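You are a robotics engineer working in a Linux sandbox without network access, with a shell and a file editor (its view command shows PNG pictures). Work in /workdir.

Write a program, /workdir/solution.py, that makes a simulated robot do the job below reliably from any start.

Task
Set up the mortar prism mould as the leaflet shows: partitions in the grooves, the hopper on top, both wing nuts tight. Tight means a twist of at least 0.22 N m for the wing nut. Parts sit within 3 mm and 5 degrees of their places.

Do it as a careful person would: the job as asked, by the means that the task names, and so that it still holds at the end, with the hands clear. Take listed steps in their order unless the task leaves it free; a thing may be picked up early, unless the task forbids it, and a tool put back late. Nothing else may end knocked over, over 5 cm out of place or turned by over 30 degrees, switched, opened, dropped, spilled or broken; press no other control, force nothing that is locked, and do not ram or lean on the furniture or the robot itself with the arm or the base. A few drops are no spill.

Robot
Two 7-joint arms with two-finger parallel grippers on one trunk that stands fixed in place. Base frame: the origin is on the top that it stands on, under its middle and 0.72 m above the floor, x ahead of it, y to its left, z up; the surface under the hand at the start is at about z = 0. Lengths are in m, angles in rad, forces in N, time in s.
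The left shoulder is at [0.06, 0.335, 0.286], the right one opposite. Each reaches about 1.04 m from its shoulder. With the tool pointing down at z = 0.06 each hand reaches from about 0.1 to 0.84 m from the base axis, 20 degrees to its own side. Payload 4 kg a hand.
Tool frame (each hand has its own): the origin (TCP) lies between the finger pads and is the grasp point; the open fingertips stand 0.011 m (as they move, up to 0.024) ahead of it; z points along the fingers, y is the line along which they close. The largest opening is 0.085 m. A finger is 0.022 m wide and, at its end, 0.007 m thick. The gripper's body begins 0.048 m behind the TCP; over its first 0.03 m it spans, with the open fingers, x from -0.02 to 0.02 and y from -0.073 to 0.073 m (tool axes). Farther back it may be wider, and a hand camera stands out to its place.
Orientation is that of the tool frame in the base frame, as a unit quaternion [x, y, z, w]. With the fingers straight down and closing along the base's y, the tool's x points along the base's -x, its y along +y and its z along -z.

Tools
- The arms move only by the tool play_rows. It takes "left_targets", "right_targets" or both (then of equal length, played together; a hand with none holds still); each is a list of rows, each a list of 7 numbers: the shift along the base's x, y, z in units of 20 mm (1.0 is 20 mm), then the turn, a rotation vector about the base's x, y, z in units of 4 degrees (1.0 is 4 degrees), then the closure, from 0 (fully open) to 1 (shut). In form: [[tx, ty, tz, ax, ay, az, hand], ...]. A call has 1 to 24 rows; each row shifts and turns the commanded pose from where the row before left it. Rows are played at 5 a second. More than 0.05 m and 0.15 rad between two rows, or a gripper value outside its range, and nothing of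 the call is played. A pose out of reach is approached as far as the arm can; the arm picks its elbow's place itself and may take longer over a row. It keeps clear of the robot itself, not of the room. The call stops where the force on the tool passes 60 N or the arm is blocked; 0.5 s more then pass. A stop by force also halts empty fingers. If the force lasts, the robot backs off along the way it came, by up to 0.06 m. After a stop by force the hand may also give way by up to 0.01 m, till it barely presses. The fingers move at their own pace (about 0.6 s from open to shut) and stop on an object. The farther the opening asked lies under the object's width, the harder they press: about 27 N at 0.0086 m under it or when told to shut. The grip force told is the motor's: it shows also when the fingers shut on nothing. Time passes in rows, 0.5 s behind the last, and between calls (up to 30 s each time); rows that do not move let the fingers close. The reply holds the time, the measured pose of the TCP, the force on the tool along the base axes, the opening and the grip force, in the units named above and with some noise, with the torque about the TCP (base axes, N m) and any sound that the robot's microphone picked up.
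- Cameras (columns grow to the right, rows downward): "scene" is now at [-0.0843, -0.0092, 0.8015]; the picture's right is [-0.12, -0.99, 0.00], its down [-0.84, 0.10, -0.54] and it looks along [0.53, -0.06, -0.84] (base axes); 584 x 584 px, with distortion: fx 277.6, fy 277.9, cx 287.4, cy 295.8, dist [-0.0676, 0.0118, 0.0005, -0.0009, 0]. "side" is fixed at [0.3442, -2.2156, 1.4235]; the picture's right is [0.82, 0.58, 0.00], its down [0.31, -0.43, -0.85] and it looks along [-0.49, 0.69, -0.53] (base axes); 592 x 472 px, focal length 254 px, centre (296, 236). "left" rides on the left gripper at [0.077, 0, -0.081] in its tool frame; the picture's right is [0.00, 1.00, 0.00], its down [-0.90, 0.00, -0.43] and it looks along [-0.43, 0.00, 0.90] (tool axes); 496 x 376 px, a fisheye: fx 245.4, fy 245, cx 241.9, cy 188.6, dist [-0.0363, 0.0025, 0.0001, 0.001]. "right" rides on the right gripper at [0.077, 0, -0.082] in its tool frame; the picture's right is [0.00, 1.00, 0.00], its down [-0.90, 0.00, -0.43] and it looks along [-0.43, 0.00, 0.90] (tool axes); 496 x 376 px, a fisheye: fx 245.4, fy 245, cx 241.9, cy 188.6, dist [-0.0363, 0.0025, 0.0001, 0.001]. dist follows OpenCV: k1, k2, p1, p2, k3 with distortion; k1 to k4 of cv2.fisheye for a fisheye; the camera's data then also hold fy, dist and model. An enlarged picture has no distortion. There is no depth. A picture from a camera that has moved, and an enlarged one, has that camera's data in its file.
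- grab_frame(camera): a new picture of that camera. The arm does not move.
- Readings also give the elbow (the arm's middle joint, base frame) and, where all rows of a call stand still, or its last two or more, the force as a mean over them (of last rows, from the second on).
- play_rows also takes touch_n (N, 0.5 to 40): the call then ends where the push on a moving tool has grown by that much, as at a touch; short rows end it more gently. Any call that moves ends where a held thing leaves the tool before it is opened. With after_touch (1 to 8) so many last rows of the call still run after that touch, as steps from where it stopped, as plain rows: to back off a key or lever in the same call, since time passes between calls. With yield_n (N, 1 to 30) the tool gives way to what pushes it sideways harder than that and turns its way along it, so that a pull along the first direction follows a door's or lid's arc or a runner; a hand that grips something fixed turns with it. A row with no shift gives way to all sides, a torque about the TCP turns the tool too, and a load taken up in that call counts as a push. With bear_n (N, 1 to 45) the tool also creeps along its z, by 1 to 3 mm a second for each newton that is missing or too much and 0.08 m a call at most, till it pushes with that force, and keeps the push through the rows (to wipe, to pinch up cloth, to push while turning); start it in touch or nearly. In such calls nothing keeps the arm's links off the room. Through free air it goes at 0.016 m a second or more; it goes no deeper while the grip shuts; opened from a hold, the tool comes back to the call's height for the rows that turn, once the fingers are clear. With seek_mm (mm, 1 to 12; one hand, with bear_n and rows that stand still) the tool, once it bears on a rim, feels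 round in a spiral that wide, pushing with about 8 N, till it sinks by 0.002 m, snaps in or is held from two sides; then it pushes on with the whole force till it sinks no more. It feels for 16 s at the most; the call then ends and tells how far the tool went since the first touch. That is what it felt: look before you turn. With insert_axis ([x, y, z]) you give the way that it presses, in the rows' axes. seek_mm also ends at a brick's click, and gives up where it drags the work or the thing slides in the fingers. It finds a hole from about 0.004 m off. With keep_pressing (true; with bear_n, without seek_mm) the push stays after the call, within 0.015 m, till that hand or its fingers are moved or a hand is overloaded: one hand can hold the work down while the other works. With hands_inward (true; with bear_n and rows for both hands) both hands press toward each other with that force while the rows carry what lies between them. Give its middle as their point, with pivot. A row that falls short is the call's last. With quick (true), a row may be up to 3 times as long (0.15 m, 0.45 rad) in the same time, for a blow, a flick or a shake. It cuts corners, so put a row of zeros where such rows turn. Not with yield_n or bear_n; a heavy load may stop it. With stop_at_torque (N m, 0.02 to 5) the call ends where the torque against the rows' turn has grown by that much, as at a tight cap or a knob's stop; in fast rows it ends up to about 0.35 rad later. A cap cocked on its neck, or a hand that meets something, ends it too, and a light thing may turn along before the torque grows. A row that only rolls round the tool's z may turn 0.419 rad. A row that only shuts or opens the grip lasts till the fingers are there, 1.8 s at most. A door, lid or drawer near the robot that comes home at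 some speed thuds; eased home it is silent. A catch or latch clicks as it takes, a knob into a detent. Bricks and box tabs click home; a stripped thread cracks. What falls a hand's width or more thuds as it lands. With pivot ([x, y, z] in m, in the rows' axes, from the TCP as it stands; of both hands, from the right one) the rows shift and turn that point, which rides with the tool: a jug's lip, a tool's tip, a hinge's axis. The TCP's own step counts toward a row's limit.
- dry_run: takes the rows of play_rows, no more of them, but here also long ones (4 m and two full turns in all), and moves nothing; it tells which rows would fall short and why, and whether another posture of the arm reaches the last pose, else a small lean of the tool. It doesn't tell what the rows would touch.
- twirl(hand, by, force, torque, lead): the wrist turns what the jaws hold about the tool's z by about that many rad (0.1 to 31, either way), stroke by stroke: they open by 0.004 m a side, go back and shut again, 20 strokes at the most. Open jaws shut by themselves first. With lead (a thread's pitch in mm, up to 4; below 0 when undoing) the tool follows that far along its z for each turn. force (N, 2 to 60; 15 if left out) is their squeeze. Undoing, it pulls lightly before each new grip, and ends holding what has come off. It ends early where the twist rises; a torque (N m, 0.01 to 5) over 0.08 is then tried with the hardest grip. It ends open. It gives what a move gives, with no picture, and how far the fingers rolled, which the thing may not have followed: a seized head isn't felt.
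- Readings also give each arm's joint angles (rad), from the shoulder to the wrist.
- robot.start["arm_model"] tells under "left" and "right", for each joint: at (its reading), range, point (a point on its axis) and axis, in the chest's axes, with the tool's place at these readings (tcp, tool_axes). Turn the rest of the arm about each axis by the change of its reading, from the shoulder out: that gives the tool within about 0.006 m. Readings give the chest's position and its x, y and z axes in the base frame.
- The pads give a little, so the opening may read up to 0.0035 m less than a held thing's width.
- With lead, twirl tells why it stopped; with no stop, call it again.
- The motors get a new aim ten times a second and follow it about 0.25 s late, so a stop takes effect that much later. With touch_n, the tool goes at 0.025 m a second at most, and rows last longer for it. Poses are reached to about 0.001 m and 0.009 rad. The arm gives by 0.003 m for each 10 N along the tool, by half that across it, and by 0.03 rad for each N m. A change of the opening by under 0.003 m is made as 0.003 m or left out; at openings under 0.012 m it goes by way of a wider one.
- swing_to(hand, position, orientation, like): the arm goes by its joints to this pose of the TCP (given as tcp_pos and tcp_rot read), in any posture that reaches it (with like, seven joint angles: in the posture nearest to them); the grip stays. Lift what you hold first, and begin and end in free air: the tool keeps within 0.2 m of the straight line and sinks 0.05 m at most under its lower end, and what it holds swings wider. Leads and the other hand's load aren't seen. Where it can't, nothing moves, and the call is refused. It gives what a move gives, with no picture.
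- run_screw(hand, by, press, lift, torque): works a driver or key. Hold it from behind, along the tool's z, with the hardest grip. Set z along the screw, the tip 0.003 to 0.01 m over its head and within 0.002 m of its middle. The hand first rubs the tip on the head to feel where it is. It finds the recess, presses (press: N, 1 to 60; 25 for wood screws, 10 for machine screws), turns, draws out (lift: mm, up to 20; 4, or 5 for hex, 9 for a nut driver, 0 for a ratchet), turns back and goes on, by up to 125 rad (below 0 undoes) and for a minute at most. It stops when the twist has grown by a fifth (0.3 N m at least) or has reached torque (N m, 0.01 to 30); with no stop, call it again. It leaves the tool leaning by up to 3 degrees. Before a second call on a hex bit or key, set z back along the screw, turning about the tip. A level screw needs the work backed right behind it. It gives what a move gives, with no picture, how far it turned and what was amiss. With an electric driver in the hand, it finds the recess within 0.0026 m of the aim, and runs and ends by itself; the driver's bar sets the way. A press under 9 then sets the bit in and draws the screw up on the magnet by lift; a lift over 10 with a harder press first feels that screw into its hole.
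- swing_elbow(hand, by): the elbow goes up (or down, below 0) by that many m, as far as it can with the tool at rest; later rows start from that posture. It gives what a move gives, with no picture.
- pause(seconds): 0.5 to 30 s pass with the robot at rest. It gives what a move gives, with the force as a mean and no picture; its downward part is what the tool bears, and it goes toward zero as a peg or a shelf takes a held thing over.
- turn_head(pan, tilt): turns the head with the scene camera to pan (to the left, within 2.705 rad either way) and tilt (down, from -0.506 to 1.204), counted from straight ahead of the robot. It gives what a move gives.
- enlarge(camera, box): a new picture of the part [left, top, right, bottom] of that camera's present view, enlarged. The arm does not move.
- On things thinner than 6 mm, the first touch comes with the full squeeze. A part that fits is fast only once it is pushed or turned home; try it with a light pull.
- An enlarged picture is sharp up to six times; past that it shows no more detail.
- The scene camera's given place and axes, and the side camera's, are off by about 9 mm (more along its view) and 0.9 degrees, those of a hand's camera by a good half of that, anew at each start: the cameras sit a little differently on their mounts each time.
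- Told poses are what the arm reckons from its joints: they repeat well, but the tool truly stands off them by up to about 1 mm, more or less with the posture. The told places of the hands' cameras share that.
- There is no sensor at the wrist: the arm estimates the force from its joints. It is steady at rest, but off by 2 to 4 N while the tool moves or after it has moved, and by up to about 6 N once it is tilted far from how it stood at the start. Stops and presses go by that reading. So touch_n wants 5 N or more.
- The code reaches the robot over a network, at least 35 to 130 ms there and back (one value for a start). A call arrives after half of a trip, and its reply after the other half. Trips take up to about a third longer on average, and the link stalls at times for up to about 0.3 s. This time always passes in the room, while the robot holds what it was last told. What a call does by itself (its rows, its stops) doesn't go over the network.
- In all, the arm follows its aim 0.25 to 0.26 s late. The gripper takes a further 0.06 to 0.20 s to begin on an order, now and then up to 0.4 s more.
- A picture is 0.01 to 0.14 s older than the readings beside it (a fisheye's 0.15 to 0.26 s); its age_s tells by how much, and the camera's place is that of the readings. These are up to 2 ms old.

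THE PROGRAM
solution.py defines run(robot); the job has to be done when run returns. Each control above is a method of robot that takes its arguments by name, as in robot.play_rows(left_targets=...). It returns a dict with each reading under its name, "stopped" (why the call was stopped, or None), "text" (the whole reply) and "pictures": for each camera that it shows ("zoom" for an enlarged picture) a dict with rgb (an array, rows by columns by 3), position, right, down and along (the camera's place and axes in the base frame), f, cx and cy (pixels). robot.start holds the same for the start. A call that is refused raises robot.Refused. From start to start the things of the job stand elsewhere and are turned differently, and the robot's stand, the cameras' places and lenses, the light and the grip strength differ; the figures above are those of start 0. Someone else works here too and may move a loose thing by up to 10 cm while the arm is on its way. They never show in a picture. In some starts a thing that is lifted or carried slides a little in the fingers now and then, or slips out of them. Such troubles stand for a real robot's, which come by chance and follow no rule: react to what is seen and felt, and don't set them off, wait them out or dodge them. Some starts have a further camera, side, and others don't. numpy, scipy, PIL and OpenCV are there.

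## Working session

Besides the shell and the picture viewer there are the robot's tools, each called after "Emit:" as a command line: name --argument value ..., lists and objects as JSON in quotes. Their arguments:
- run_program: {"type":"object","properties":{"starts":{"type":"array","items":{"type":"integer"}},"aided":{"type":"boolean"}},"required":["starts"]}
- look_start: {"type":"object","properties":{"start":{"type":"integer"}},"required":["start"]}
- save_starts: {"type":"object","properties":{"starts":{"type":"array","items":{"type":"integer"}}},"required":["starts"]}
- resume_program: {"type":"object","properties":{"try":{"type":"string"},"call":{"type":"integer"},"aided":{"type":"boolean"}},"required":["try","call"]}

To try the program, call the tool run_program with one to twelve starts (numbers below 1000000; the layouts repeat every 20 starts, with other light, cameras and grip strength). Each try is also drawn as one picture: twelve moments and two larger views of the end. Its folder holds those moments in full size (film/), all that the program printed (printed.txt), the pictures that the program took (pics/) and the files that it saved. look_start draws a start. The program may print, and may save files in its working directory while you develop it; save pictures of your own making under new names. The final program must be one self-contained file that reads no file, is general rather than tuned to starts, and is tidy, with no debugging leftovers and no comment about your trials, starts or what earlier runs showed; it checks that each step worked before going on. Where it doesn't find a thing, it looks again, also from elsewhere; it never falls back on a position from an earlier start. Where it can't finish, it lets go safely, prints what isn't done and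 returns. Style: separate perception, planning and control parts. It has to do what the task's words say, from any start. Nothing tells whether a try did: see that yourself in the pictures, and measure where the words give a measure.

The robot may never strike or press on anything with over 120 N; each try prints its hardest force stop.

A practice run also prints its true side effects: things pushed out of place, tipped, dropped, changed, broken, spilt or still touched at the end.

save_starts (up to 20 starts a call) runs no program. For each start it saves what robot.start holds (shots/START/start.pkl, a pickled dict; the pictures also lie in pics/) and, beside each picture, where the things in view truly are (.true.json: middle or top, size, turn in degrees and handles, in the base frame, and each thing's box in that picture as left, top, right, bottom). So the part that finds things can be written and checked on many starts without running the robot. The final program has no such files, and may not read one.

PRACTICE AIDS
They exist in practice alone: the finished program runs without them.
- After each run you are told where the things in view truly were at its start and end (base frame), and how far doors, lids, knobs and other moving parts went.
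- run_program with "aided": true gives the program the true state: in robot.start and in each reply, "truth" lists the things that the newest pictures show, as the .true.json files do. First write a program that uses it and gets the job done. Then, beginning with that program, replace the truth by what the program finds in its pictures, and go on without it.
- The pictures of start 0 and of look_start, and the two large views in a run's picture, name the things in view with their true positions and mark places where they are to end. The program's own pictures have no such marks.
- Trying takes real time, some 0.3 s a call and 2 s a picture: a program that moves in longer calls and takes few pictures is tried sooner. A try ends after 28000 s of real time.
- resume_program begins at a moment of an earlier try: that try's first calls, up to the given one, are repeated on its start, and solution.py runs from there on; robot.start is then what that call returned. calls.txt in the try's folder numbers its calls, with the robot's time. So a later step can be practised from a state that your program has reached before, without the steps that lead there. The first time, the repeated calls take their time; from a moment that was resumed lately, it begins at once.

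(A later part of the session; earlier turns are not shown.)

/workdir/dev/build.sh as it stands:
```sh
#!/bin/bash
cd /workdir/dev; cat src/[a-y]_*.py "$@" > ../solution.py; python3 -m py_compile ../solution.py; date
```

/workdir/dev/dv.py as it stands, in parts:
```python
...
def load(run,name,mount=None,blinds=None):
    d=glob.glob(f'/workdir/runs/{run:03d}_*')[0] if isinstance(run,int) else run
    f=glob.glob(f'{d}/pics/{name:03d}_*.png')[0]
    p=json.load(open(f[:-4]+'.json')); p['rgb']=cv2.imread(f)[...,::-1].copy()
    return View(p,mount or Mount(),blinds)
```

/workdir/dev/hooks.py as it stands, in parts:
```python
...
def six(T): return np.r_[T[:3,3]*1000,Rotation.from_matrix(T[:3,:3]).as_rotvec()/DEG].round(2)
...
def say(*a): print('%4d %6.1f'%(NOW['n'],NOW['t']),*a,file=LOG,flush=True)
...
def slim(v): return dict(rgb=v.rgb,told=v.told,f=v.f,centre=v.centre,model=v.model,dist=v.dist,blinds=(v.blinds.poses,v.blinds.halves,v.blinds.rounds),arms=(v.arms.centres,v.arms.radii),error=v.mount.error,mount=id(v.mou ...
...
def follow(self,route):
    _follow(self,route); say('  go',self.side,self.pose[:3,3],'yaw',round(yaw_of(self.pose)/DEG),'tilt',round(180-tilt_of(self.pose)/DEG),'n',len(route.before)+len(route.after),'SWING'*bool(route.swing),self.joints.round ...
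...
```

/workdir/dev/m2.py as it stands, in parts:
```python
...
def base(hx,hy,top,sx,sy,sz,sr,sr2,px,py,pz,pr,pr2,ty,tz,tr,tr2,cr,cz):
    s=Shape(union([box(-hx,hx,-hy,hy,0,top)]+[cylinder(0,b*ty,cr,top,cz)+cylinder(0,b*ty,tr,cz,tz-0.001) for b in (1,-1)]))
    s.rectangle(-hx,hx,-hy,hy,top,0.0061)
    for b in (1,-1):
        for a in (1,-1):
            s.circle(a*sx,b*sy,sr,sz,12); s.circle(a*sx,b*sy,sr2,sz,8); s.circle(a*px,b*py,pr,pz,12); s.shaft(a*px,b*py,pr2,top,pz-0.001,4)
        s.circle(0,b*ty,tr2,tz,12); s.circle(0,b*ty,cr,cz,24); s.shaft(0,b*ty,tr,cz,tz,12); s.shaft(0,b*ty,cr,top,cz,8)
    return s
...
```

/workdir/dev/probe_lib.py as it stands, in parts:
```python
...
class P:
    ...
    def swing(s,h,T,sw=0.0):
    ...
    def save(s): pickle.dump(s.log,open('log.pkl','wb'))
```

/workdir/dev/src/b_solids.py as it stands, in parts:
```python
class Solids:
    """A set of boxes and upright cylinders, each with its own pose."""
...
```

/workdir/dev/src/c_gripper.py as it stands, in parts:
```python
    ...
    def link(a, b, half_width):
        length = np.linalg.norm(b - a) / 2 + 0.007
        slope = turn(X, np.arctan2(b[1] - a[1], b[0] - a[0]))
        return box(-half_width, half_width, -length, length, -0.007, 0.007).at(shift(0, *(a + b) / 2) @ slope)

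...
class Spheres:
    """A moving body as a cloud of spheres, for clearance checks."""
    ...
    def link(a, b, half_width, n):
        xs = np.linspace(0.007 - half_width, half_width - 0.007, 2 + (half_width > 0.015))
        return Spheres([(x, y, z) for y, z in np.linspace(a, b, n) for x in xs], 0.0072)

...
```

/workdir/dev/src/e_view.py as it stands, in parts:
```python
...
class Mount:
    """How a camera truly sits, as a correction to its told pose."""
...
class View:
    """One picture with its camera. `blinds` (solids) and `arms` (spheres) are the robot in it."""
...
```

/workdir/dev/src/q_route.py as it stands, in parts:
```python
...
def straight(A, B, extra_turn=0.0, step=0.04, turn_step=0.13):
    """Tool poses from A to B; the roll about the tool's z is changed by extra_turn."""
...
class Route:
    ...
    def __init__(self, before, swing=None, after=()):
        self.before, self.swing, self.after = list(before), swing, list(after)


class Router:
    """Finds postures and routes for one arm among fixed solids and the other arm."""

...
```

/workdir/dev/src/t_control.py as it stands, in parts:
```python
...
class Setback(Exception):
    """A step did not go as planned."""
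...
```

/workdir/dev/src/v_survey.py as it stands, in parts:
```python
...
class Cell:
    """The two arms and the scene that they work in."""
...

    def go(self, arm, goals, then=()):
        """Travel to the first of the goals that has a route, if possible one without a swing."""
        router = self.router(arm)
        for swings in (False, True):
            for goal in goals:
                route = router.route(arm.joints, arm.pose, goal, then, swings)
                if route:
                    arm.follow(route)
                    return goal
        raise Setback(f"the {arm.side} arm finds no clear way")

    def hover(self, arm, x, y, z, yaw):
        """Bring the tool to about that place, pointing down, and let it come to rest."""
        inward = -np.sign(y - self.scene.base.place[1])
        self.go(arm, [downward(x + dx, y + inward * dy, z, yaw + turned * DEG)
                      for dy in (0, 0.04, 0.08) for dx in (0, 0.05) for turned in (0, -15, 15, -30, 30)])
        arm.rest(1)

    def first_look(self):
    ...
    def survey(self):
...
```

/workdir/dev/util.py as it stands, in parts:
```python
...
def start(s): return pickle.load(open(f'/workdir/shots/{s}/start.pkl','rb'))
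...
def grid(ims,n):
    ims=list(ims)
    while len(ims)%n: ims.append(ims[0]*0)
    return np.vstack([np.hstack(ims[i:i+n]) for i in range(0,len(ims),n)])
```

```bash
cd /workdir/dev; for f in hooks.py p8.py dv.py util.py show.py t2.py plib.py p7.py; do echo "## $f"; cat $f; done
```

```text
## hooks.py


import pickle, time
np.set_printoptions(precision=4,suppress=True,linewidth=200)
def six(T): return np.r_[T[:3,3]*1000,Rotation.from_matrix(T[:3,:3]).as_rotvec()/DEG].round(2)
LOG=open('log.txt','w'); NOW={'t':0,'n':0}
def say(*a): print('%4d %6.1f'%(NOW['n'],NOW['t']),*a,file=LOG,flush=True)
_call=Link.call
def call(self,name,**k):
    NOW['n']+=1
    r=_call(self,name,**k); NOW['t']=r['time_s']
    extra=[l[:110] for l in r['text'].split('\n') if l and not l.startswith(('left','right','chest','head','time_s','picture'))]
    if r['stopped'] or (extra and name not in('grab_frame','enlarge')): say('  !',name,*extra)
    return r
Link.call=call
def slim(v): return dict(rgb=v.rgb,told=v.told,f=v.f,centre=v.centre,model=v.model,dist=v.dist,blinds=(v.blinds.poses,v.blinds.halves,v.blinds.rounds),arms=(v.arms.centres,v.arms.radii),error=v.mount.error,mount=id(v.mount))
_follow=Arm.follow
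def follow(self,route):
    _follow(self,route); say('  go',self.side,self.pose[:3,3],'yaw',round(yaw_of(self.pose)/DEG),'tilt',round(180-tilt_of(self.pose)/DEG),'n',len(route.before)+len(route.after),'SWING'*bool(route.swing),self.joints.round(1))
Arm.follow=follow
## p8.py
def run(robot):
    c=Cell(robot); c.first_look(); say('base',six(c.scene.base.frame))
    cal=c.calibrate
    def calibrate(arm):
        b=cal(arm); say('cal',six(b.frame),b.score,six(arm.mount.error)); return b
    c.calibrate=calibrate
    vs=c.survey()
    st={k:v for k,v in c.link.readings.items() if k not in('pictures','truth','text')}
    pickle.dump(dict(views=[slim(v) for v in c.start_views+vs],base=c.scene.base.frame,readings=st,truth=robot.start.get('truth')),open('survey.pkl','wb'))
## dv.py
import glob,pickle,json,time
exec(''.join(open(f).read() for f in sorted(glob.glob('/workdir/dev/src/[a-y]_*.py'))))
from util import start,truth,save,grid
np.set_printoptions(precision=4,suppress=True,linewidth=170)
def ortho(v,T,x0,x1,y0,y1,z=0,res=0.0005,gridstep=None):
    xs=np.arange(x0,x1,res); ys=np.arange(y1,y0,-res)
    P=np.stack(np.broadcast_arrays(xs[None,:],ys[:,None],z),-1)
    im=sample(v.rgb,v.project(apply(T,P))).copy()
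    if gridstep:
        for x in np.arange(np.ceil(x0/gridstep),x1/gridstep)*gridstep:
            for y in np.arange(np.ceil(y0/gridstep),y1/gridstep)*gridstep:
                cv2.circle(im,(round((x-x0)/res),round((y1-y)/res)),1 if abs(x)>1e-6 and abs(y)>1e-6 else 2,(0,255,255),-1)
    return im
def draw(v,items,k=1,others=None):
    im=cv2.resize(v.rgb,None,fx=k,fy=k,interpolation=cv2.INTER_CUBIC)
    for sh,T in items:
        p=apply(T,sh.edges(apply(inverse(T),v.eye))[:,:3])
        s=v.sees(p,sh.solids.grown(-0.3*MM).at(T)+(others or Solids()))
        for u in (v.project(p[s])+0.5)*k-0.5: cv2.circle(im,tuple(np.round(u*16).astype(int)),8,(0,255,255),-1,cv2.LINE_AA,4)
    return im
def six(T): return np.r_[T[:3,3]*1000,Rotation.from_matrix(T[:3,:3]).as_rotvec()/DEG].round(2)
def load(run,name,mount=None,blinds=None):
    d=glob.glob(f'/workdir/runs/{run:03d}_*')[0] if isinstance(run,int) else run
    f=glob.glob(f'{d}/pics/{name:03d}_*.png')[0]
    p=json.load(open(f[:-4]+'.json')); p['rgb']=cv2.imread(f)[...,::-1].copy()
    return View(p,mount or Mount(),blinds)
## util.py
import numpy as np, cv2, pickle, json
from scipy.spatial.transform import Rotation as Rot
def axes(p): return np.array([p['right'],p['down'],p['along']]).T
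def project(p,X):
    x=(np.asarray(X,float)-p['position'])@axes(p)
    m=p.get('model'); f=p['f']; fy=p.get('fy',f)
    if m=='fisheye':
        r=np.hypot(x[...,0],x[...,1]); th=np.arctan2(r,x[...,2]); k=p['dist']; t2=th*th
        s=th*(1+t2*(k[0]+t2*(k[1]+t2*(k[2]+t2*k[3]))))/np.maximum(r,1e-12)
        a,b=x[...,0]*s,x[...,1]*s
    else:
        a,b=x[...,0]/x[...,2],x[...,1]/x[...,2]
        if m=='radial':
            k1,k2,p1,p2,k3=p['dist']; r2=a*a+b*b; g=1+r2*(k1+r2*(k2+r2*k3))
            a,b=a*g+2*p1*a*b+p2*(r2+2*a*a), b*g+p1*(r2+2*b*b)+2*p2*a*b
    return np.stack([p['cx']+f*a,p['cy']+fy*b],-1)
def ortho(p,x0,x1,y0,y1,z=0,res=0.002):
    xs=np.arange(x1,x0,-res); ys=np.arange(y1,y0,-res)
    X=np.stack(np.broadcast_arrays(xs[:,None],ys[None,:],z),-1)
    uv=project(p,X).astype(np.float32)
    return cv2.remap(p['rgb'],uv[...,0],uv[...,1],cv2.INTER_LINEAR)
def start(s): return pickle.load(open(f'/workdir/shots/{s}/start.pkl','rb'))
def truth(s):
    th={}
    for c in ['scene','left','right']:
        for t in json.load(open(f'/workdir/shots/{s}/pics/000_{c}.true.json'))['things']:
            th[(t['name'],tuple(t['centre']))]=t
    return [th[k] for k in sorted(th)]
def save(name,rgb): cv2.imwrite('/workdir/pics/'+name,np.ascontiguousarray(rgb[...,::-1]))
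def grid(ims,n):
    ims=list(ims)
    while len(ims)%n: ims.append(ims[0]*0)
    return np.vstack([np.hstack(ims[i:i+n]) for i in range(0,len(ims),n)])
## show.py
import sys,glob,cv2,numpy as np
run=glob.glob(f'/workdir/runs/{int(sys.argv[1]):03d}_*')[0]
fs=sorted(f for f in glob.glob(run+'/pics/*.png') if '000_' not in f)
sel=[fs[int(i)] for i in sys.argv[2:]] or fs
sz=496 if len(sel)<=3 else 400 if len(sel)<=6 else 320
n=3 if len(sel)<=6 else 4
ims=[]
for f in sel:
    im=cv2.imread(f); k=sz/max(im.shape[:2]); im=cv2.resize(im,None,fx=k,fy=k,interpolation=cv2.INTER_AREA); o=np.zeros((sz,sz,3),np.uint8); o[:im.shape[0],:im.shape[1]]=im[:sz,:sz]
    cv2.putText(o,f'{fs.index(f)}:'+f.split('/')[-1][:3],(3,14),0,0.5,(0,255,255),1); ims.append(o)
n=min(n,len(ims))
while len(ims)%n: ims.append(ims[0]*0)
cv2.imwrite('/workdir/pics/a.png',np.vstack([np.hstack(ims[i:i+n]) for i in range(0,len(ims),n)])); print(len(fs))
## t2.py
from dv import *
import sys
class FakeLink:
    def __init__(s,st):
        s.readings=st; s.robot=type('R',(),{'start':st})
def start_views(s):
    st=start(s); L=FakeLink(st); arms=[Arm(L,h) for h in ('left','right')]
    sp=Spheres()
    for a in arms:
        c,r,t=link_spheres(a.kinematics,a.joints[None]); x,y,z=a.kinematics.shoulder
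        sp+=Spheres(c[0],r)+Spheres(lattice([x],[y],np.linspace(0,z,8)),.055)
    vs=[View(st['pictures'][a.side],a.mount,gripper_solids(a.opening).at(a.pose),sp+gripper_spheres(.085).at(b.pose)) for a,b in (arms,arms[::-1])]
    vs.append(View(st['pictures']['scene'],Mount(),None,sp+gripper_spheres(.085).at(arms[0].pose)+gripper_spheres(.085).at(arms[1].pose)))
    return vs
def mapimg(m,solids,things=()):
    im=np.zeros(m.bare.shape+(3,),np.uint8); im[m.seen]=80; im[m.bare]=(200,160,110); im[m.pale]=230
    def px(p): return np.round((p[...,[1,0]]-m.cells[0,0,[1,0]])/m.STEP).astype(np.int32)
    for c in solids.corners(): cv2.polylines(im,[cv2.convexHull(px(c))],True,(255,0,0),1)
    for t in things:
        for c in t.solids.corners(): cv2.polylines(im,[cv2.convexHull(px(c))],True,(0,255,255),1)
    return im[::-1,::-1].copy()
if __name__=='__main__':
    ims=[]
    for s in map(int,sys.argv[1:]):
        vs=start_views(s); t=time.time(); m=BenchMap(vs); w=m.walls(); l=m.leaflets(w); t1=time.time()-t; t=time.time()
        b=max((x[0] for v in vs for x in find_by_colour(v,BASE)),key=lambda x:x.score)
        print(s,'%.2f %.2f'%(t1,time.time()-t),'base',b.place[:2].round(3),round(wrap(yaw_of(b.frame),np.pi)/DEG,1),round(b.score,2),'walls',[(round(yaw_of(T)/DEG,1),round(T[:3,3]@T[:3,0]-.5,3)) for T in w.poses],'leaf',[(T[:2,3].round(3),round(yaw_of(T)/DEG),round(2*h[1],2)) for T,h in list(zip(l.poses,l.halves))[1::2]],[x['centre'][:2] for x in truth(s) if x['name']=='leaflet'])
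        im=cv2.resize(mapimg(m,w+l,[b]),None,fx=.66,fy=.66,interpolation=cv2.INTER_AREA); cv2.putText(im,str(s),(5,20),0,0.7,(0,255,255),2); ims.append(im)
    save('a.png',grid(ims,4))
## plib.py
def corners(sh,T): return apply(T,sh.points)
FLAT=[.004,.004,.002,.02,.02,.04]
def calibrate(s,a,yaws):
    vs=[]
    for dx,dy,yaw in yaws:
        T=down(TB[0,3]+dx,TB[1,3]+dy,0.18,yaw); s.go(a,T); s.still(a,1); vs.append(a.look(corners(BASE,TB)))
    for reach in (0.006,0.002):
        f=fit_shape(vs,BASE,TB,[.004,.004,1e-4,1e-4,1e-4,.02],reach,mount=a.mount)
    say('cal',six(inverse(TB)@f.pose),f.support,six(a.mount.error),a.mount.error.tolist()); return f.pose
def locate(s,a,sh,T,flip=False,others=None):
    v=a.look(corners(sh,T)); best=None
    for F in ([np.eye(4),turn(Z,np.pi)] if flip else [np.eye(4)]):
        f=fit_shape([v],sh,T@F,[.002,.002,.001,.02,.01,.02],0.002,others); say(' locate',six(inverse(T@F)@f.pose),round(f.support,2),f.sigma*1000)
        if best is None or f.support>best.support: best=f
    return best.pose
def insert(s,a,sh,I,goal,depth,Tb,others,ref=None):
    a.load=covering_spheres(sh.solids,0.01).at(I); H=moved(goal,(0,0,depth+0.012)); s.go(a,moved(H,(0,0,.07))@inverse(I)); s.move(a,H@inverse(I)); a.load=None; s.still(a,2)
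    v=a.look(np.vstack([corners(sh,H),corners(sh,goal)]))
    f=fit_shape([v],sh,a.pose@I,[.002,.002,.002,.01,.02,.01],0.004); say(' inhand',six(inverse(a.pose@I)@f.pose),round(f.support,2),f.sigma*1000)
    I=inverse(a.pose)@f.pose
    b=fit_shape([v],BASE,Tb,[.001,.001,.0005,.002,.002,.005],0.002,sh.solids.at(f.pose)+others); say(' base',six(inverse(Tb)@b.pose),round(b.support,2),b.sigma*1000)
    G=b.pose@inverse(Tb)@goal@inverse(I)
    s.move(a,moved(G,(0,0,depth+0.007))); s.move(a,moved(G,(0,0,depth+0.003)))
    s.move(a,moved(G,(0,0,-0.003)),0.004,touch_n=8); say(' left',six(inverse(goal)@a.pose@I))
    if a.pose[2,3]-G[2,3]>0.003:
        s.still(a,2,bear_n=10,seek_mm=3); say(' left',six(inverse(goal)@a.pose@I))
        s.move(a,moved(a.pose,(0,0,G[2,3]-a.pose[2,3]-0.003)),0.004,touch_n=8); say(' left',six(inverse(goal)@a.pose@I))
## p7.py
def tr(robot):
    t=robot.grab_frame(camera='right')['truth']
    say('   truth',[(x['centre'],x['yaw'],x['tilt'],x['foot_top_z']) for x in t if 'nut' in x['name'] and distance(pose(x['centre']),shift(.46,-.234,0))>.03])
def setup(robot):
    s=P(robot); a=s.arms['right']; a.mount.error=small_motion(np.r_[np.array([-0.94,3.25,-1.57])*MM,np.array([-.36,-.34,-.05])*DEG])
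    Tb=TB@small_motion([-.0001,.00115,0,0,0,.16*DEG])
    s.solids+=box(-.09,.09,-.094,.094,0,.052).at(Tb)+SHAPES['hopper'].solids.at(Tb@shift(0,0,0.052)@turn(Z,90*DEG))
    return s,a,Tb,SHAPES['wing nut']
def lying(x,y,yaw): return flat_pose(x,y,.009,yaw*DEG)@turn(X,90*DEG)@shift(0,0,-.0125)
def run(robot):
    s,a,Tb,N=setup(robot)
    T=lying(.503,.003,148)
    s.jaw(a,0.036); s.go(a,down(0.47,-0.02,0.12,148)); s.still(a,1)
    v=a.look(corners(N,T)); f=fit_shape([v],N,T,[.002,1e-4,.002,1e-3,.05,.15],0.003); say('nut',six(inverse(T)@f.pose),f.support); T=f.pose
    # axial: tool z = -y_nut, tool y = z_nut
    for sg in (1,-1):
        G=T@pose((0,0,0.0105),np.array([[sg,0,0],[0,0,sg],[0,-1,0]]).T)@shift(0,0,-(tip_ahead(0.017)-0.006))
        if angle_between(G,a.pose)<1.6: break
    say('det',np.linalg.det(G[:3,:3]))
    s.go(a,moved(G,(0,0,.04)),[G]); s.move(a,G,touch_n=10); s.jaw(a,0); I=inverse(a.pose)@T; s.move(a,moved(G,(0,0,.11))); s.still(a,1)
    v=a.look(corners(N,a.pose@I)); f=fit_shape([v],N,a.pose@I,[.002,.001,.002,.03,.03,.1],0.003); say('nut in hand',six(inverse(a.pose@I)@f.pose),f.support)
    T=lying(.38,-.39,150); Pl=T@inverse(I)
    s.go(a,moved(Pl,(0,0,.04)),[Pl]); s.move(a,moved(Pl,(0,0,-.001)),touch_n=6); tr(robot); s.jaw(a,0.036); s.move(a,moved(a.pose,(0,0,.05))); tr(robot)
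    al,th=25*DEG,68*DEG
    # camera on the wing side: tool x = z_nut
    R=pose((0,0,0),np.array([[0,0,1],[-1,0,0],[0,-1,0]]).T)
    def span(T): return T@shift(0,-0.0075,0.018)@R@turn(Y,-al)@shift(-PAD_HALF_WIDTH,0,-tip_ahead(0.042))
    G=span(T); say('tool z',G[:3,2],'nut z',T[:3,2]); s.jaw(a,0.056)
    s.go(a,G@shift(0,0,-.06)); s.still(a,1)
    v=a.look(corners(N,T)); f=fit_shape([v],N,T,[.002,1e-4,.002,1e-3,.05,.15],0.003); say('nut',six(inverse(T)@f.pose),f.support); T=f.pose
    G=span(T); say('gap',s.router(a).hand_gap([G])); s.move(a,G@shift(0,0,-.008)); s.move(a,G); s.jaw(a,0); I=inverse(a.pose)@T; a.look(corners(N,T))
    rim=T@shift(0,-.009,0); path=[moved(rim@turn(X,-th*k/8)@shift(0,.009,0),(0,0,.0015))@inverse(I) for k in range(1,9)]
    say('gap',s.router(a).hand_gap(path),s.router(a).follows(a.joints,path))
    a.play(path); s.rep('tipped',a,path[-1]); tr(robot); s.jaw(a,0.056); tr(robot); s.move(a,moved(a.pose,(0,0,.05)))
    U=rim@turn(X,-np.pi/2)@shift(0,.009,0); U=flat_pose(*U[:2,3],0,yaw_of(U))
    s.jaw(a,0.034); s.go(a,U@shift(0,0,.09)@DOWN); s.still(a,1)
    v=a.look(corners(N,U)); f=fit_shape([v],N,U,[.003,.003,1e-4,1e-3,1e-3,.1],0.006); say('upright',six(inverse(U)@f.pose),f.support); T=f.pose
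    G=T@shift(0,0,0.003+tip_ahead(0.018))@DOWN
    s.go(a,moved(G,(0,0,.03)),[G]); s.move(a,G,touch_n=10); s.jaw(a,0); I=inverse(a.pose)@T; s.move(a,moved(G,(0,0,.13)))
    H=down(*apply(Tb,(0,-STUD_Y,0))[:2],STUD_TOP+0.012+I[2,3],110)
    s.go(a,H); s.still(a,2); tr(robot)
    v=a.look(np.vstack([corners(N,a.pose@I),corners(N,moved(a.pose@I,(0,0,-.05)))]))
    f=fit_shape([v],N,a.pose@I,[.002,.0005,.001,.01,.01,.02],0.003); say('nut in hand',six(inverse(a.pose)@f.pose),f.support,f.sigma*1000)
    I=inverse(a.pose)@f.pose
    S=Shape(cylinder(0,0,.004,0,STUD_TOP-MM)+cylinder(0,0,SLEEVE_RADIUS,.058,.084)); S.circle(0,0,.0031,STUD_TOP,12); S.shaft(0,0,.004,.084,STUD_TOP,8)
    Ts=Tb@shift(0,-STUD_Y,0); b=fit_shape([v],S,Ts,[.001,.001,.0003,1e-4,1e-4,1e-4],0.002,N.solids.at(f.pose)); say('stud',six(inverse(Ts)@b.pose),b.support,b.sigma*1000)
    G=moved(a.pose,apply(b.pose,(0,0,STUD_TOP))-f.pose[:3,3]); say('G',G[:3,3],a.joints)
    s.move(a,moved(G,(0,0,.007))); s.move(a,moved(G,(0,0,.003))); s.move(a,moved(G,(0,0,-.007)),0.003,touch_n=6); tr(robot)
    T0=a.pose
    for k in range(18):
        if k: a.set_opening(0)
        w=a.opening; m0=a.reading('moment')[2]
        if w<.01: return
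        T=a.pose; r=a.play([T@turn(Z,np.pi*(i+1)/10) for i in range(10)],bear_n=4,stop_at_torque=0.25); s.rep(f'turn {k} w={w} m0={m0} rot={rotation_between(T,a.pose)[2]/DEG:.0f}',a); tr(robot)
        if r: break
        a.set_opening(0.054); T=a.pose; T[:2,3]=T0[:2,3]; a.play([T@turn(Z,-np.pi*(i+1)/8) for i in range(8)])
    s.still(a,3); say(a.joints)
    for k in range(14):
        T=a.pose; a.play([T@turn(Z,.1)]); s.still(a,3); tr(robot)
```

```bash
cd /workdir/dev; python3 - <<'E'
import re
s=open('hooks.py').read()
s=s.replace("NOW['t']=r['time_s']","NOW['t']=r.get('time_s',NOW['t'])").replace("r['text']","r.get('text','')").replace("r['stopped']","r.get('stopped')")
open('hooks.py','w').write(s)
s=open('src/v_survey.py').read()
old=s[s.index("    def go(self"):s.index("    def hover(")]
new='''    def go(self, arm, goals, then=()):
        """Travel to one of the goals: an early one, by a short route, if possible without a swing."""
        router = self.router(arm)
        for swings in (False, True):
            best = None
            for rank, goal in enumerate(goals):
                if best and best[0] < 2 * rank + len(straight(arm.pose, goal)):
                    continue
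                route = router.route(arm.joints, arm.pose, goal, then, swings)
                if route and (not best or 2 * rank + len(route) < best[0]):
                    best = 2 * rank + len(route), route, goal
            if best:
                arm.follow(best[1])
                return best[2]
        raise Setback(f"the {arm.side} arm finds no clear way")

'''
s=s.replace(old,new); open('src/v_survey.py','w').write(s)
s=open('src/q_route.py').read()
s=s.replace("""list(before), swing, list(after)
""","""list(before), swing, list(after)

    def __len__(self):
        return len(self.before) + len(self.after) + 20 * bool(self.swing)
""")
open('src/q_route.py','w').write(s)
E
cat > p8.py <<'E'
def run(robot):
    import traceback
    try:
        c=Cell(robot); c.first_look(); say('base',six(c.scene.base.frame))
        cal=c.calibrate
        def calibrate(arm):
            b=cal(arm); say('cal',six(b.frame),b.score,six(arm.mount.error)); return b
        c.calibrate=calibrate
        vs=c.survey()
        st={k:v for k,v in c.link.readings.items() if k not in('pictures','truth','text')}
        pickle.dump(dict(views=[slim(v) for v in c.start_views+vs],base=c.scene.base.frame,readings=st,truth=robot.start.get('truth')),open('survey.pkl','wb'))
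    except Exception: say(traceback.format_exc())
E
./build.sh hooks.py p8.py
```

```text
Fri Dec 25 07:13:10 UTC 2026
```

Emit:
run_program --starts '[1,9,14,16]' --aided true

```text
start 1: the program ran to its end; ended at 86 s after 59 calls; force stops 0; side effects: none; picture: runs/028_start1/film.png
truly, at the start (base frame, m): partition plate middle [0.288, 0.318, 0.025], turned 0.0 degrees; partition plate middle [0.221, 0.254, 0.025], turned -14.0 degrees; partition plate middle [0.223, 0.391, 0.02], turned -163.0 degrees; partition plate middle [0.419, 0.209, 0.023], turned -16.0 degrees; grooved end plate middle [0.288, 0.142, 0.025], turned -90.0 degrees; grooved end plate middle [0.288, 0.098, 0.025], turned -90.0 degrees; filling hopper middle [0.356, -0.428, 0.014], turned 176.0 degrees; clamp sleeve middle [0.41, 0.149, 0.013], turned 68.0 degrees; clamp sleeve middle [0.456, 0.129, 0.013], turned -154.0 degrees; wing nut middle [0.432, 0.003, 0.009], turned 96.0 degrees; wing nut middle [0.439, -0.069, 0.009], turned -108.0 degrees; leaflet middle [0.597, -0.042, 0.133], turned -90.0 degrees
truly, at the end (base frame, m): partition plate middle [0.288, 0.318, 0.025], turned 0.0 degrees; partition plate middle [0.221, 0.254, 0.025], turned -14.0 degrees; partition plate middle [0.223, 0.391, 0.02], turned -163.0 degrees; partition plate middle [0.419, 0.209, 0.023], turned -16.0 degrees; grooved end plate middle [0.288, 0.142, 0.025], turned -90.0 degrees; grooved end plate middle [0.288, 0.098, 0.025], turned -90.0 degrees; filling hopper middle [0.356, -0.428, 0.014], turned 176.0 degrees; clamp sleeve middle [0.41, 0.149, 0.013], turned 68.0 degrees; clamp sleeve middle [0.456, 0.129, 0.013], turned -154.0 degrees; wing nut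 middle [0.432, 0.003, 0.009], turned 96.0 degrees; wing nut middle [0.439, -0.069, 0.009], turned -108.0 degrees; steel roller middle [0.245, -0.555, 0.021], turned -90.0 degrees; steel roller middle [0.245, -0.617, 0.021], turned -90.0 degrees; steel roller middle [0.401, -0.555, 0.021], turned -90.0 degrees; steel roller middle [0.401, -0.617, 0.021], turned -90.0 degrees; steel roller middle [0.245, -0.679, 0.021], turned -90.0 degrees

start 9: the program ran to its end; ended at 76 s after 58 calls; force stops 0; side effects: none; picture: runs/028_start9/film.png
truly, at the start (base frame, m): partition plate middle [0.356, 0.265, 0.02], turned -3.0 degrees; partition plate middle [0.481, 0.451, 0.023], turned -171.0 degrees; partition plate middle [0.372, 0.569, 0.008], turned 38.0 degrees; partition plate middle [0.338, 0.386, 0.025], turned 0.0 degrees; grooved end plate middle [0.338, 0.342, 0.025], turned -90.0 degrees; grooved end plate middle [0.338, 0.298, 0.025], turned -90.0 degrees; filling hopper middle [0.249, -0.144, 0.014], turned 4.0 degrees; clamp sleeve middle [0.5, 0.268, 0.013], turned 171.0 degrees; clamp sleeve middle [0.467, 0.204, 0.013], turned 18.0 degrees; wing nut middle [0.477, -0.17, 0.009], turned 171.0 degrees; wing nut middle [0.474, 0.071, 0.009], turned 175.0 degrees; leaflet middle [0.632, 0.168, 0.133], turned -91.0 degrees
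truly, at the end (base frame, m): partition plate middle [0.356, 0.265, 0.02], turned -3.0 degrees; partition plate middle [0.481, 0.451, 0.023], turned -171.0 degrees; partition plate middle [0.372, 0.569, 0.008], turned 38.0 degrees; partition plate middle [0.338, 0.386, 0.025], turned 0.0 degrees; grooved end plate middle [0.338, 0.342, 0.025], turned -90.0 degrees; grooved end plate middle [0.338, 0.298, 0.025], turned -90.0 degrees; filling hopper middle [0.249, -0.144, 0.014], turned 4.0 degrees; clamp sleeve middle [0.5, 0.268, 0.013], turned 171.0 degrees; clamp sleeve middle [0.467, 0.204, 0.013], turned 18.0 degrees; wing nut middle [0.477, -0.17, 0.009], turned 171.0 degrees; wing nut middle [0.474, 0.071, 0.009], turned 175.0 degrees; steel roller middle [0.295, -0.355, 0.021], turned -90.0 degrees; steel roller middle [0.451, -0.355, 0.021], turned -90.0 degrees; steel roller middle [0.295, -0.417, 0.021], turned -90.0 degrees; steel roller middle [0.451, -0.417, 0.021], turned -90.0 degrees; steel roller middle [0.295, -0.479, 0.021], turned -90.0 degrees

start 14: the program ran to its end; ended at 74 s after 58 calls; force stops 0; side effects: none; picture: runs/028_start14/film.png
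truly, at the start (base frame, m): partition plate middle [0.17, 0.35, 0.02], turned 81.0 degrees; partition plate middle [0.441, 0.496, 0.02], turned 13.0 degrees; partition plate middle [0.338, 0.33, 0.025], turned 0.0 degrees; partition plate middle [0.337, 0.285, 0.025], turned 0.0 degrees; grooved end plate middle [0.338, 0.242, 0.025], turned -90.0 degrees; grooved end plate middle [0.338, 0.198, 0.025], turned -90.0 degrees; filling hopper middle [0.318, -0.323, 0.014], turned 170.0 degrees; clamp sleeve middle [0.564, 0.381, 0.013], turned 4.0 degrees; clamp sleeve middle [0.488, -0.012, 0.013], turned -177.0 degrees; wing nut middle [0.502, 0.288, 0.009], turned 166.0 degrees; wing nut middle [0.465, 0.087, 0.009], turned -165.0 degrees; leaflet middle [0.642, 0.05, 0.133], turned -90.0 degrees
truly, at the end (base frame, m): partition plate middle [0.17, 0.35, 0.02], turned 81.0 degrees; partition plate middle [0.441, 0.496, 0.02], turned 13.0 degrees; partition plate middle [0.338, 0.33, 0.025], turned 0.0 degrees; partition plate middle [0.337, 0.285, 0.025], turned 0.0 degrees; grooved end plate middle [0.338, 0.242, 0.025], turned -90.0 degrees; grooved end plate middle [0.338, 0.198, 0.025], turned -90.0 degrees; filling hopper middle [0.318, -0.323, 0.014], turned 170.0 degrees; clamp sleeve middle [0.564, 0.381, 0.013], turned 4.0 degrees; clamp sleeve middle [0.488, -0.012, 0.013], turned -177.0 degrees; wing nut middle [0.502, 0.288, 0.009], turned 166.0 degrees; wing nut middle [0.465, 0.087, 0.009], turned -165.0 degrees; steel roller middle [0.295, -0.455, 0.021], turned -90.0 degrees; steel roller middle [0.295, -0.517, 0.021], turned -90.0 degrees; steel roller middle [0.451, -0.455, 0.021], turned -90.0 degrees; steel roller middle [0.451, -0.517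, 0.021], turned -90.0 degrees; steel roller middle [0.295, -0.579, 0.021], turned -90.0 degrees

start 16: the program ran to its end; ended at 70 s after 57 calls; force stops 0; side effects: none; picture: runs/028_start16/film.png
truly, at the start (base frame, m): partition plate middle [0.448, 0.221, 0.02], turned 86.0 degrees; partition plate middle [0.338, 0.274, 0.025], turned 0.0 degrees; partition plate middle [0.338, 0.23, 0.025], turned 0.0 degrees; partition plate middle [0.338, 0.186, 0.025], turned 0.0 degrees; grooved end plate middle [0.297, 0.396, 0.02], turned -67.0 degrees; grooved end plate middle [0.338, 0.098, 0.025], turned -90.0 degrees; filling hopper middle [0.277, -0.342, 0.014], turned -4.0 degrees; clamp sleeve middle [0.508, 0.132, 0.013], turned -16.0 degrees; clamp sleeve middle [0.464, -0.066, 0.013], turned -103.0 degrees; wing nut middle [0.516, 0.028, 0.009], turned 78.0 degrees; wing nut middle [0.455, -0.13, 0.009], turned 67.0 degrees; leaflet middle [0.647, -0.042, 0.133], turned -90.0 degrees
truly, at the end (base frame, m): partition plate middle [0.448, 0.221, 0.02], turned 86.0 degrees; partition plate middle [0.338, 0.274, 0.025], turned 0.0 degrees; partition plate middle [0.338, 0.23, 0.025], turned 0.0 degrees; partition plate middle [0.338, 0.186, 0.025], turned 0.0 degrees; grooved end plate middle [0.297, 0.396, 0.02], turned -67.0 degrees; grooved end plate middle [0.338, 0.098, 0.025], turned -90.0 degrees; filling hopper middle [0.277, -0.342, 0.014], turned -4.0 degrees; clamp sleeve middle [0.508, 0.132, 0.013], turned -16.0 degrees; clamp sleeve middle [0.464, -0.066, 0.013], turned -103.0 degrees; wing nut middle [0.516, 0.028, 0.009], turned 78.0 degrees; wing nut middle [0.455, -0.13, 0.009], turned 67.0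 degrees; steel roller middle [0.295, -0.555, 0.021], turned -90.0 degrees; steel roller middle [0.451, -0.555, 0.021], turned -90.0 degrees; steel roller middle [0.295, -0.617, 0.021], turned -90.0 degrees; steel roller middle [0.451, -0.617, 0.021], turned -90.0 degrees; steel roller middle [0.295, -0.679, 0.021], turned -90.0 degrees
```

```bash
cd /workdir/dev; cat ../runs/028_start1/log.txt; grep -h "cal\|Error\|SWING" ../runs/028_start{9,14,16}/log.txt; cat >> dv.py <<'E'
def unslim(d,mounts={}):
    v=View.__new__(View); v.rgb=d['rgb']; v.height,v.width=v.rgb.shape[:2]; v.told=d['told']
    v.mount=mounts.setdefault((d['mount'],d['error'].tobytes()),Mount()); v.mount.error=d['error']
    v.blinds=Solids(*d['blinds']); v.arms=Spheres(*d['arms']); v.f=d['f']; v.centre=d['centre']; v.model=d['model']; v.dist=d['dist']
    v.smooth=cv2.GaussianBlur(v.rgb.astype(np.float32),(0,0),0.7); v.tone=np.log(v.smooth+25); return v
def survey(s):
    d=pickle.load(open(sorted(glob.glob(f'/workdir/runs/*_start{s}/survey.pkl'))[-1],'rb'))
    d['views']=[unslim(v) for v in d['views']]; return d
E
python3 - <<'E'
from dv import *
d=survey(1); save('a.png',grid([cv2.resize(v.rgb,None,fx=.8,fy=.8,interpolation=cv2.INTER_AREA) for v in d['views'][2:]],3))
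E
```

```text
   0    0.0 base [273.61 -92.65   0.     0.     0.     0.  ]
   1    2.3   go left [0.2734 0.3077 0.28  ] yaw -165 tilt 0 n 4  [-0.1 -0.2 -0.1  2.1 -0.   1.2  2.8]
   4   16.5   go right [ 0.2743 -0.4724  0.2788] yaw -165 tilt 0 n 47  [-0.6 -0.1  0.   2.  -0.   1.2 -2.3]
   7   19.5   go right [ 0.2732 -0.2825  0.2802] yaw -150 tilt 0 n 5  [-0.3 -0.2 -0.4  2.1 -0.1  1.2 -2.7]
  11   31.9   go right [ 0.2739 -0.0938  0.2796] yaw 180 tilt 0 n 45  [ 0.4  0.1 -0.5  1.9  0.   1.2  2.3]
  14   34.1   go right [ 0.2731 -0.0925  0.1897] yaw 180 tilt 0 n 3  [ 0.4  0.2 -0.5  2.1  0.1  0.9  2.2]
  17   38.2   go right [ 0.2735 -0.092   0.1899] yaw 90 tilt 0 n 13  [ 0.6  0.2 -0.3  2.1  0.1  0.9  0.7]
  20   42.3   go right [ 0.2736 -0.0923  0.1903] yaw 0 tilt 0 n 13  [ 0.8  0.2 -0.   2.1  0.   0.9 -0.9]
  22   43.1 cal [282.11 -91.36   0.     0.     0.    -0.04] 0.903834832581017 [-1.3  -2.79 -0.29 -0.52  0.14  0.15]
  23   44.6   go right [ 0.2728 -0.0928  0.2798] yaw 0 tilt 0 n 3  [ 0.8  0.1 -0.   1.9  0.   1.2 -0.8]
  26   47.2   go right [ 0.273  -0.283   0.2797] yaw 0 tilt 0 n 5  [ 0.6 -0.2  0.3  2.1  0.1  1.2 -0.3]
  29   50.4   go right [ 0.2748 -0.4717  0.2799] yaw 0 tilt 0 n 5  [ 0.4 -0.2  0.8  2.1  0.1  1.2  0.4]
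  32   52.9   go left [0.2815 0.3083 0.28  ] yaw -165 tilt 0 n 1  [-0.1 -0.2 -0.1  2.1 -0.   1.2  2.8]
  35   55.5   go left [0.2818 0.1082 0.2797] yaw -180 tilt 0 n 5  [ 0.3  0.1 -0.5  1.9  0.   1.2  2.3]
  38   58.4   go left [ 0.2824 -0.0906  0.28  ] yaw 180 tilt 0 n 6  [ 0.7  0.5 -0.6  1.4  0.3  1.3  1.8]
  41   60.4   go left [ 0.2827 -0.0915  0.1898] yaw 180 tilt 0 n 3  [ 0.7  0.6 -0.6  1.6  0.3  1.1  1.8]
  44   64.6   go left [ 0.2818 -0.0917  0.1906] yaw 105 tilt 0 n 11  [ 0.5  0.7 -0.9  1.6  0.6  1.2  2.9]
  48   74.1   go left [ 0.2828 -0.0912  0.1897] yaw 0 tilt 0 n 35  [ 1.2  0.5  0.2  1.6 -0.1  1.1 -1. ]
  50   75.0 cal [283.98 -91.58   0.    -0.     0.     0.41] 0.9129660037521561 [1.41 1.04 9.53 0.33 0.1  0.1 ]
  51   76.6   go left [ 0.2817 -0.0918  0.28  ] yaw 0 tilt 0 n 3  [ 1.2  0.4  0.2  1.4 -0.1  1.3 -1. ]
  54   79.4   go left [0.2828 0.1091 0.28  ] yaw 0 tilt 0 n 6  [ 1.   0.   0.3  1.9 -0.   1.2 -0.8]
  57   85.3   go left [0.3317 0.3093 0.2798] yaw 0 tilt 0 n 10  [ 0.6 -0.1  0.5  2.   0.   1.2 -0.1]
  20   25.1 cal [332.2  108.07   0.    -0.     0.     0.07] 0.8854678557414168 [ 0.93 -0.56  1.94  0.2   0.21  0.39]
  49   68.7 cal [333.5  108.72  -0.     0.     0.     0.09] 0.9058782515177978 [ 2.82 -1.68 -5.78  0.12 -0.44 -0.27]
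  20   23.1 cal [332.65   7.34  -0.    -0.     0.    -0.07] 0.9014842036470282 [-2.24  8.89  2.65 -0.34 -0.15 -0.01]
  49   67.1 cal [333.6    8.24   0.    -0.     0.     0.52] 0.9207411823050923 [-4.55 -2.91  3.67  0.29 -0.22  0.27]
  20   27.0 cal [333.44 -91.72   0.     0.    -0.    -0.13] 0.9004237109907225 [-5.39 -3.7  -0.41  0.05 -0.28  0.02]
  48   59.5 cal [333.75 -93.03   0.    -0.    -0.    -0.22] 0.909146885292699 [ 5.46  1.66  8.09  0.25 -0.11 -0.21]
```

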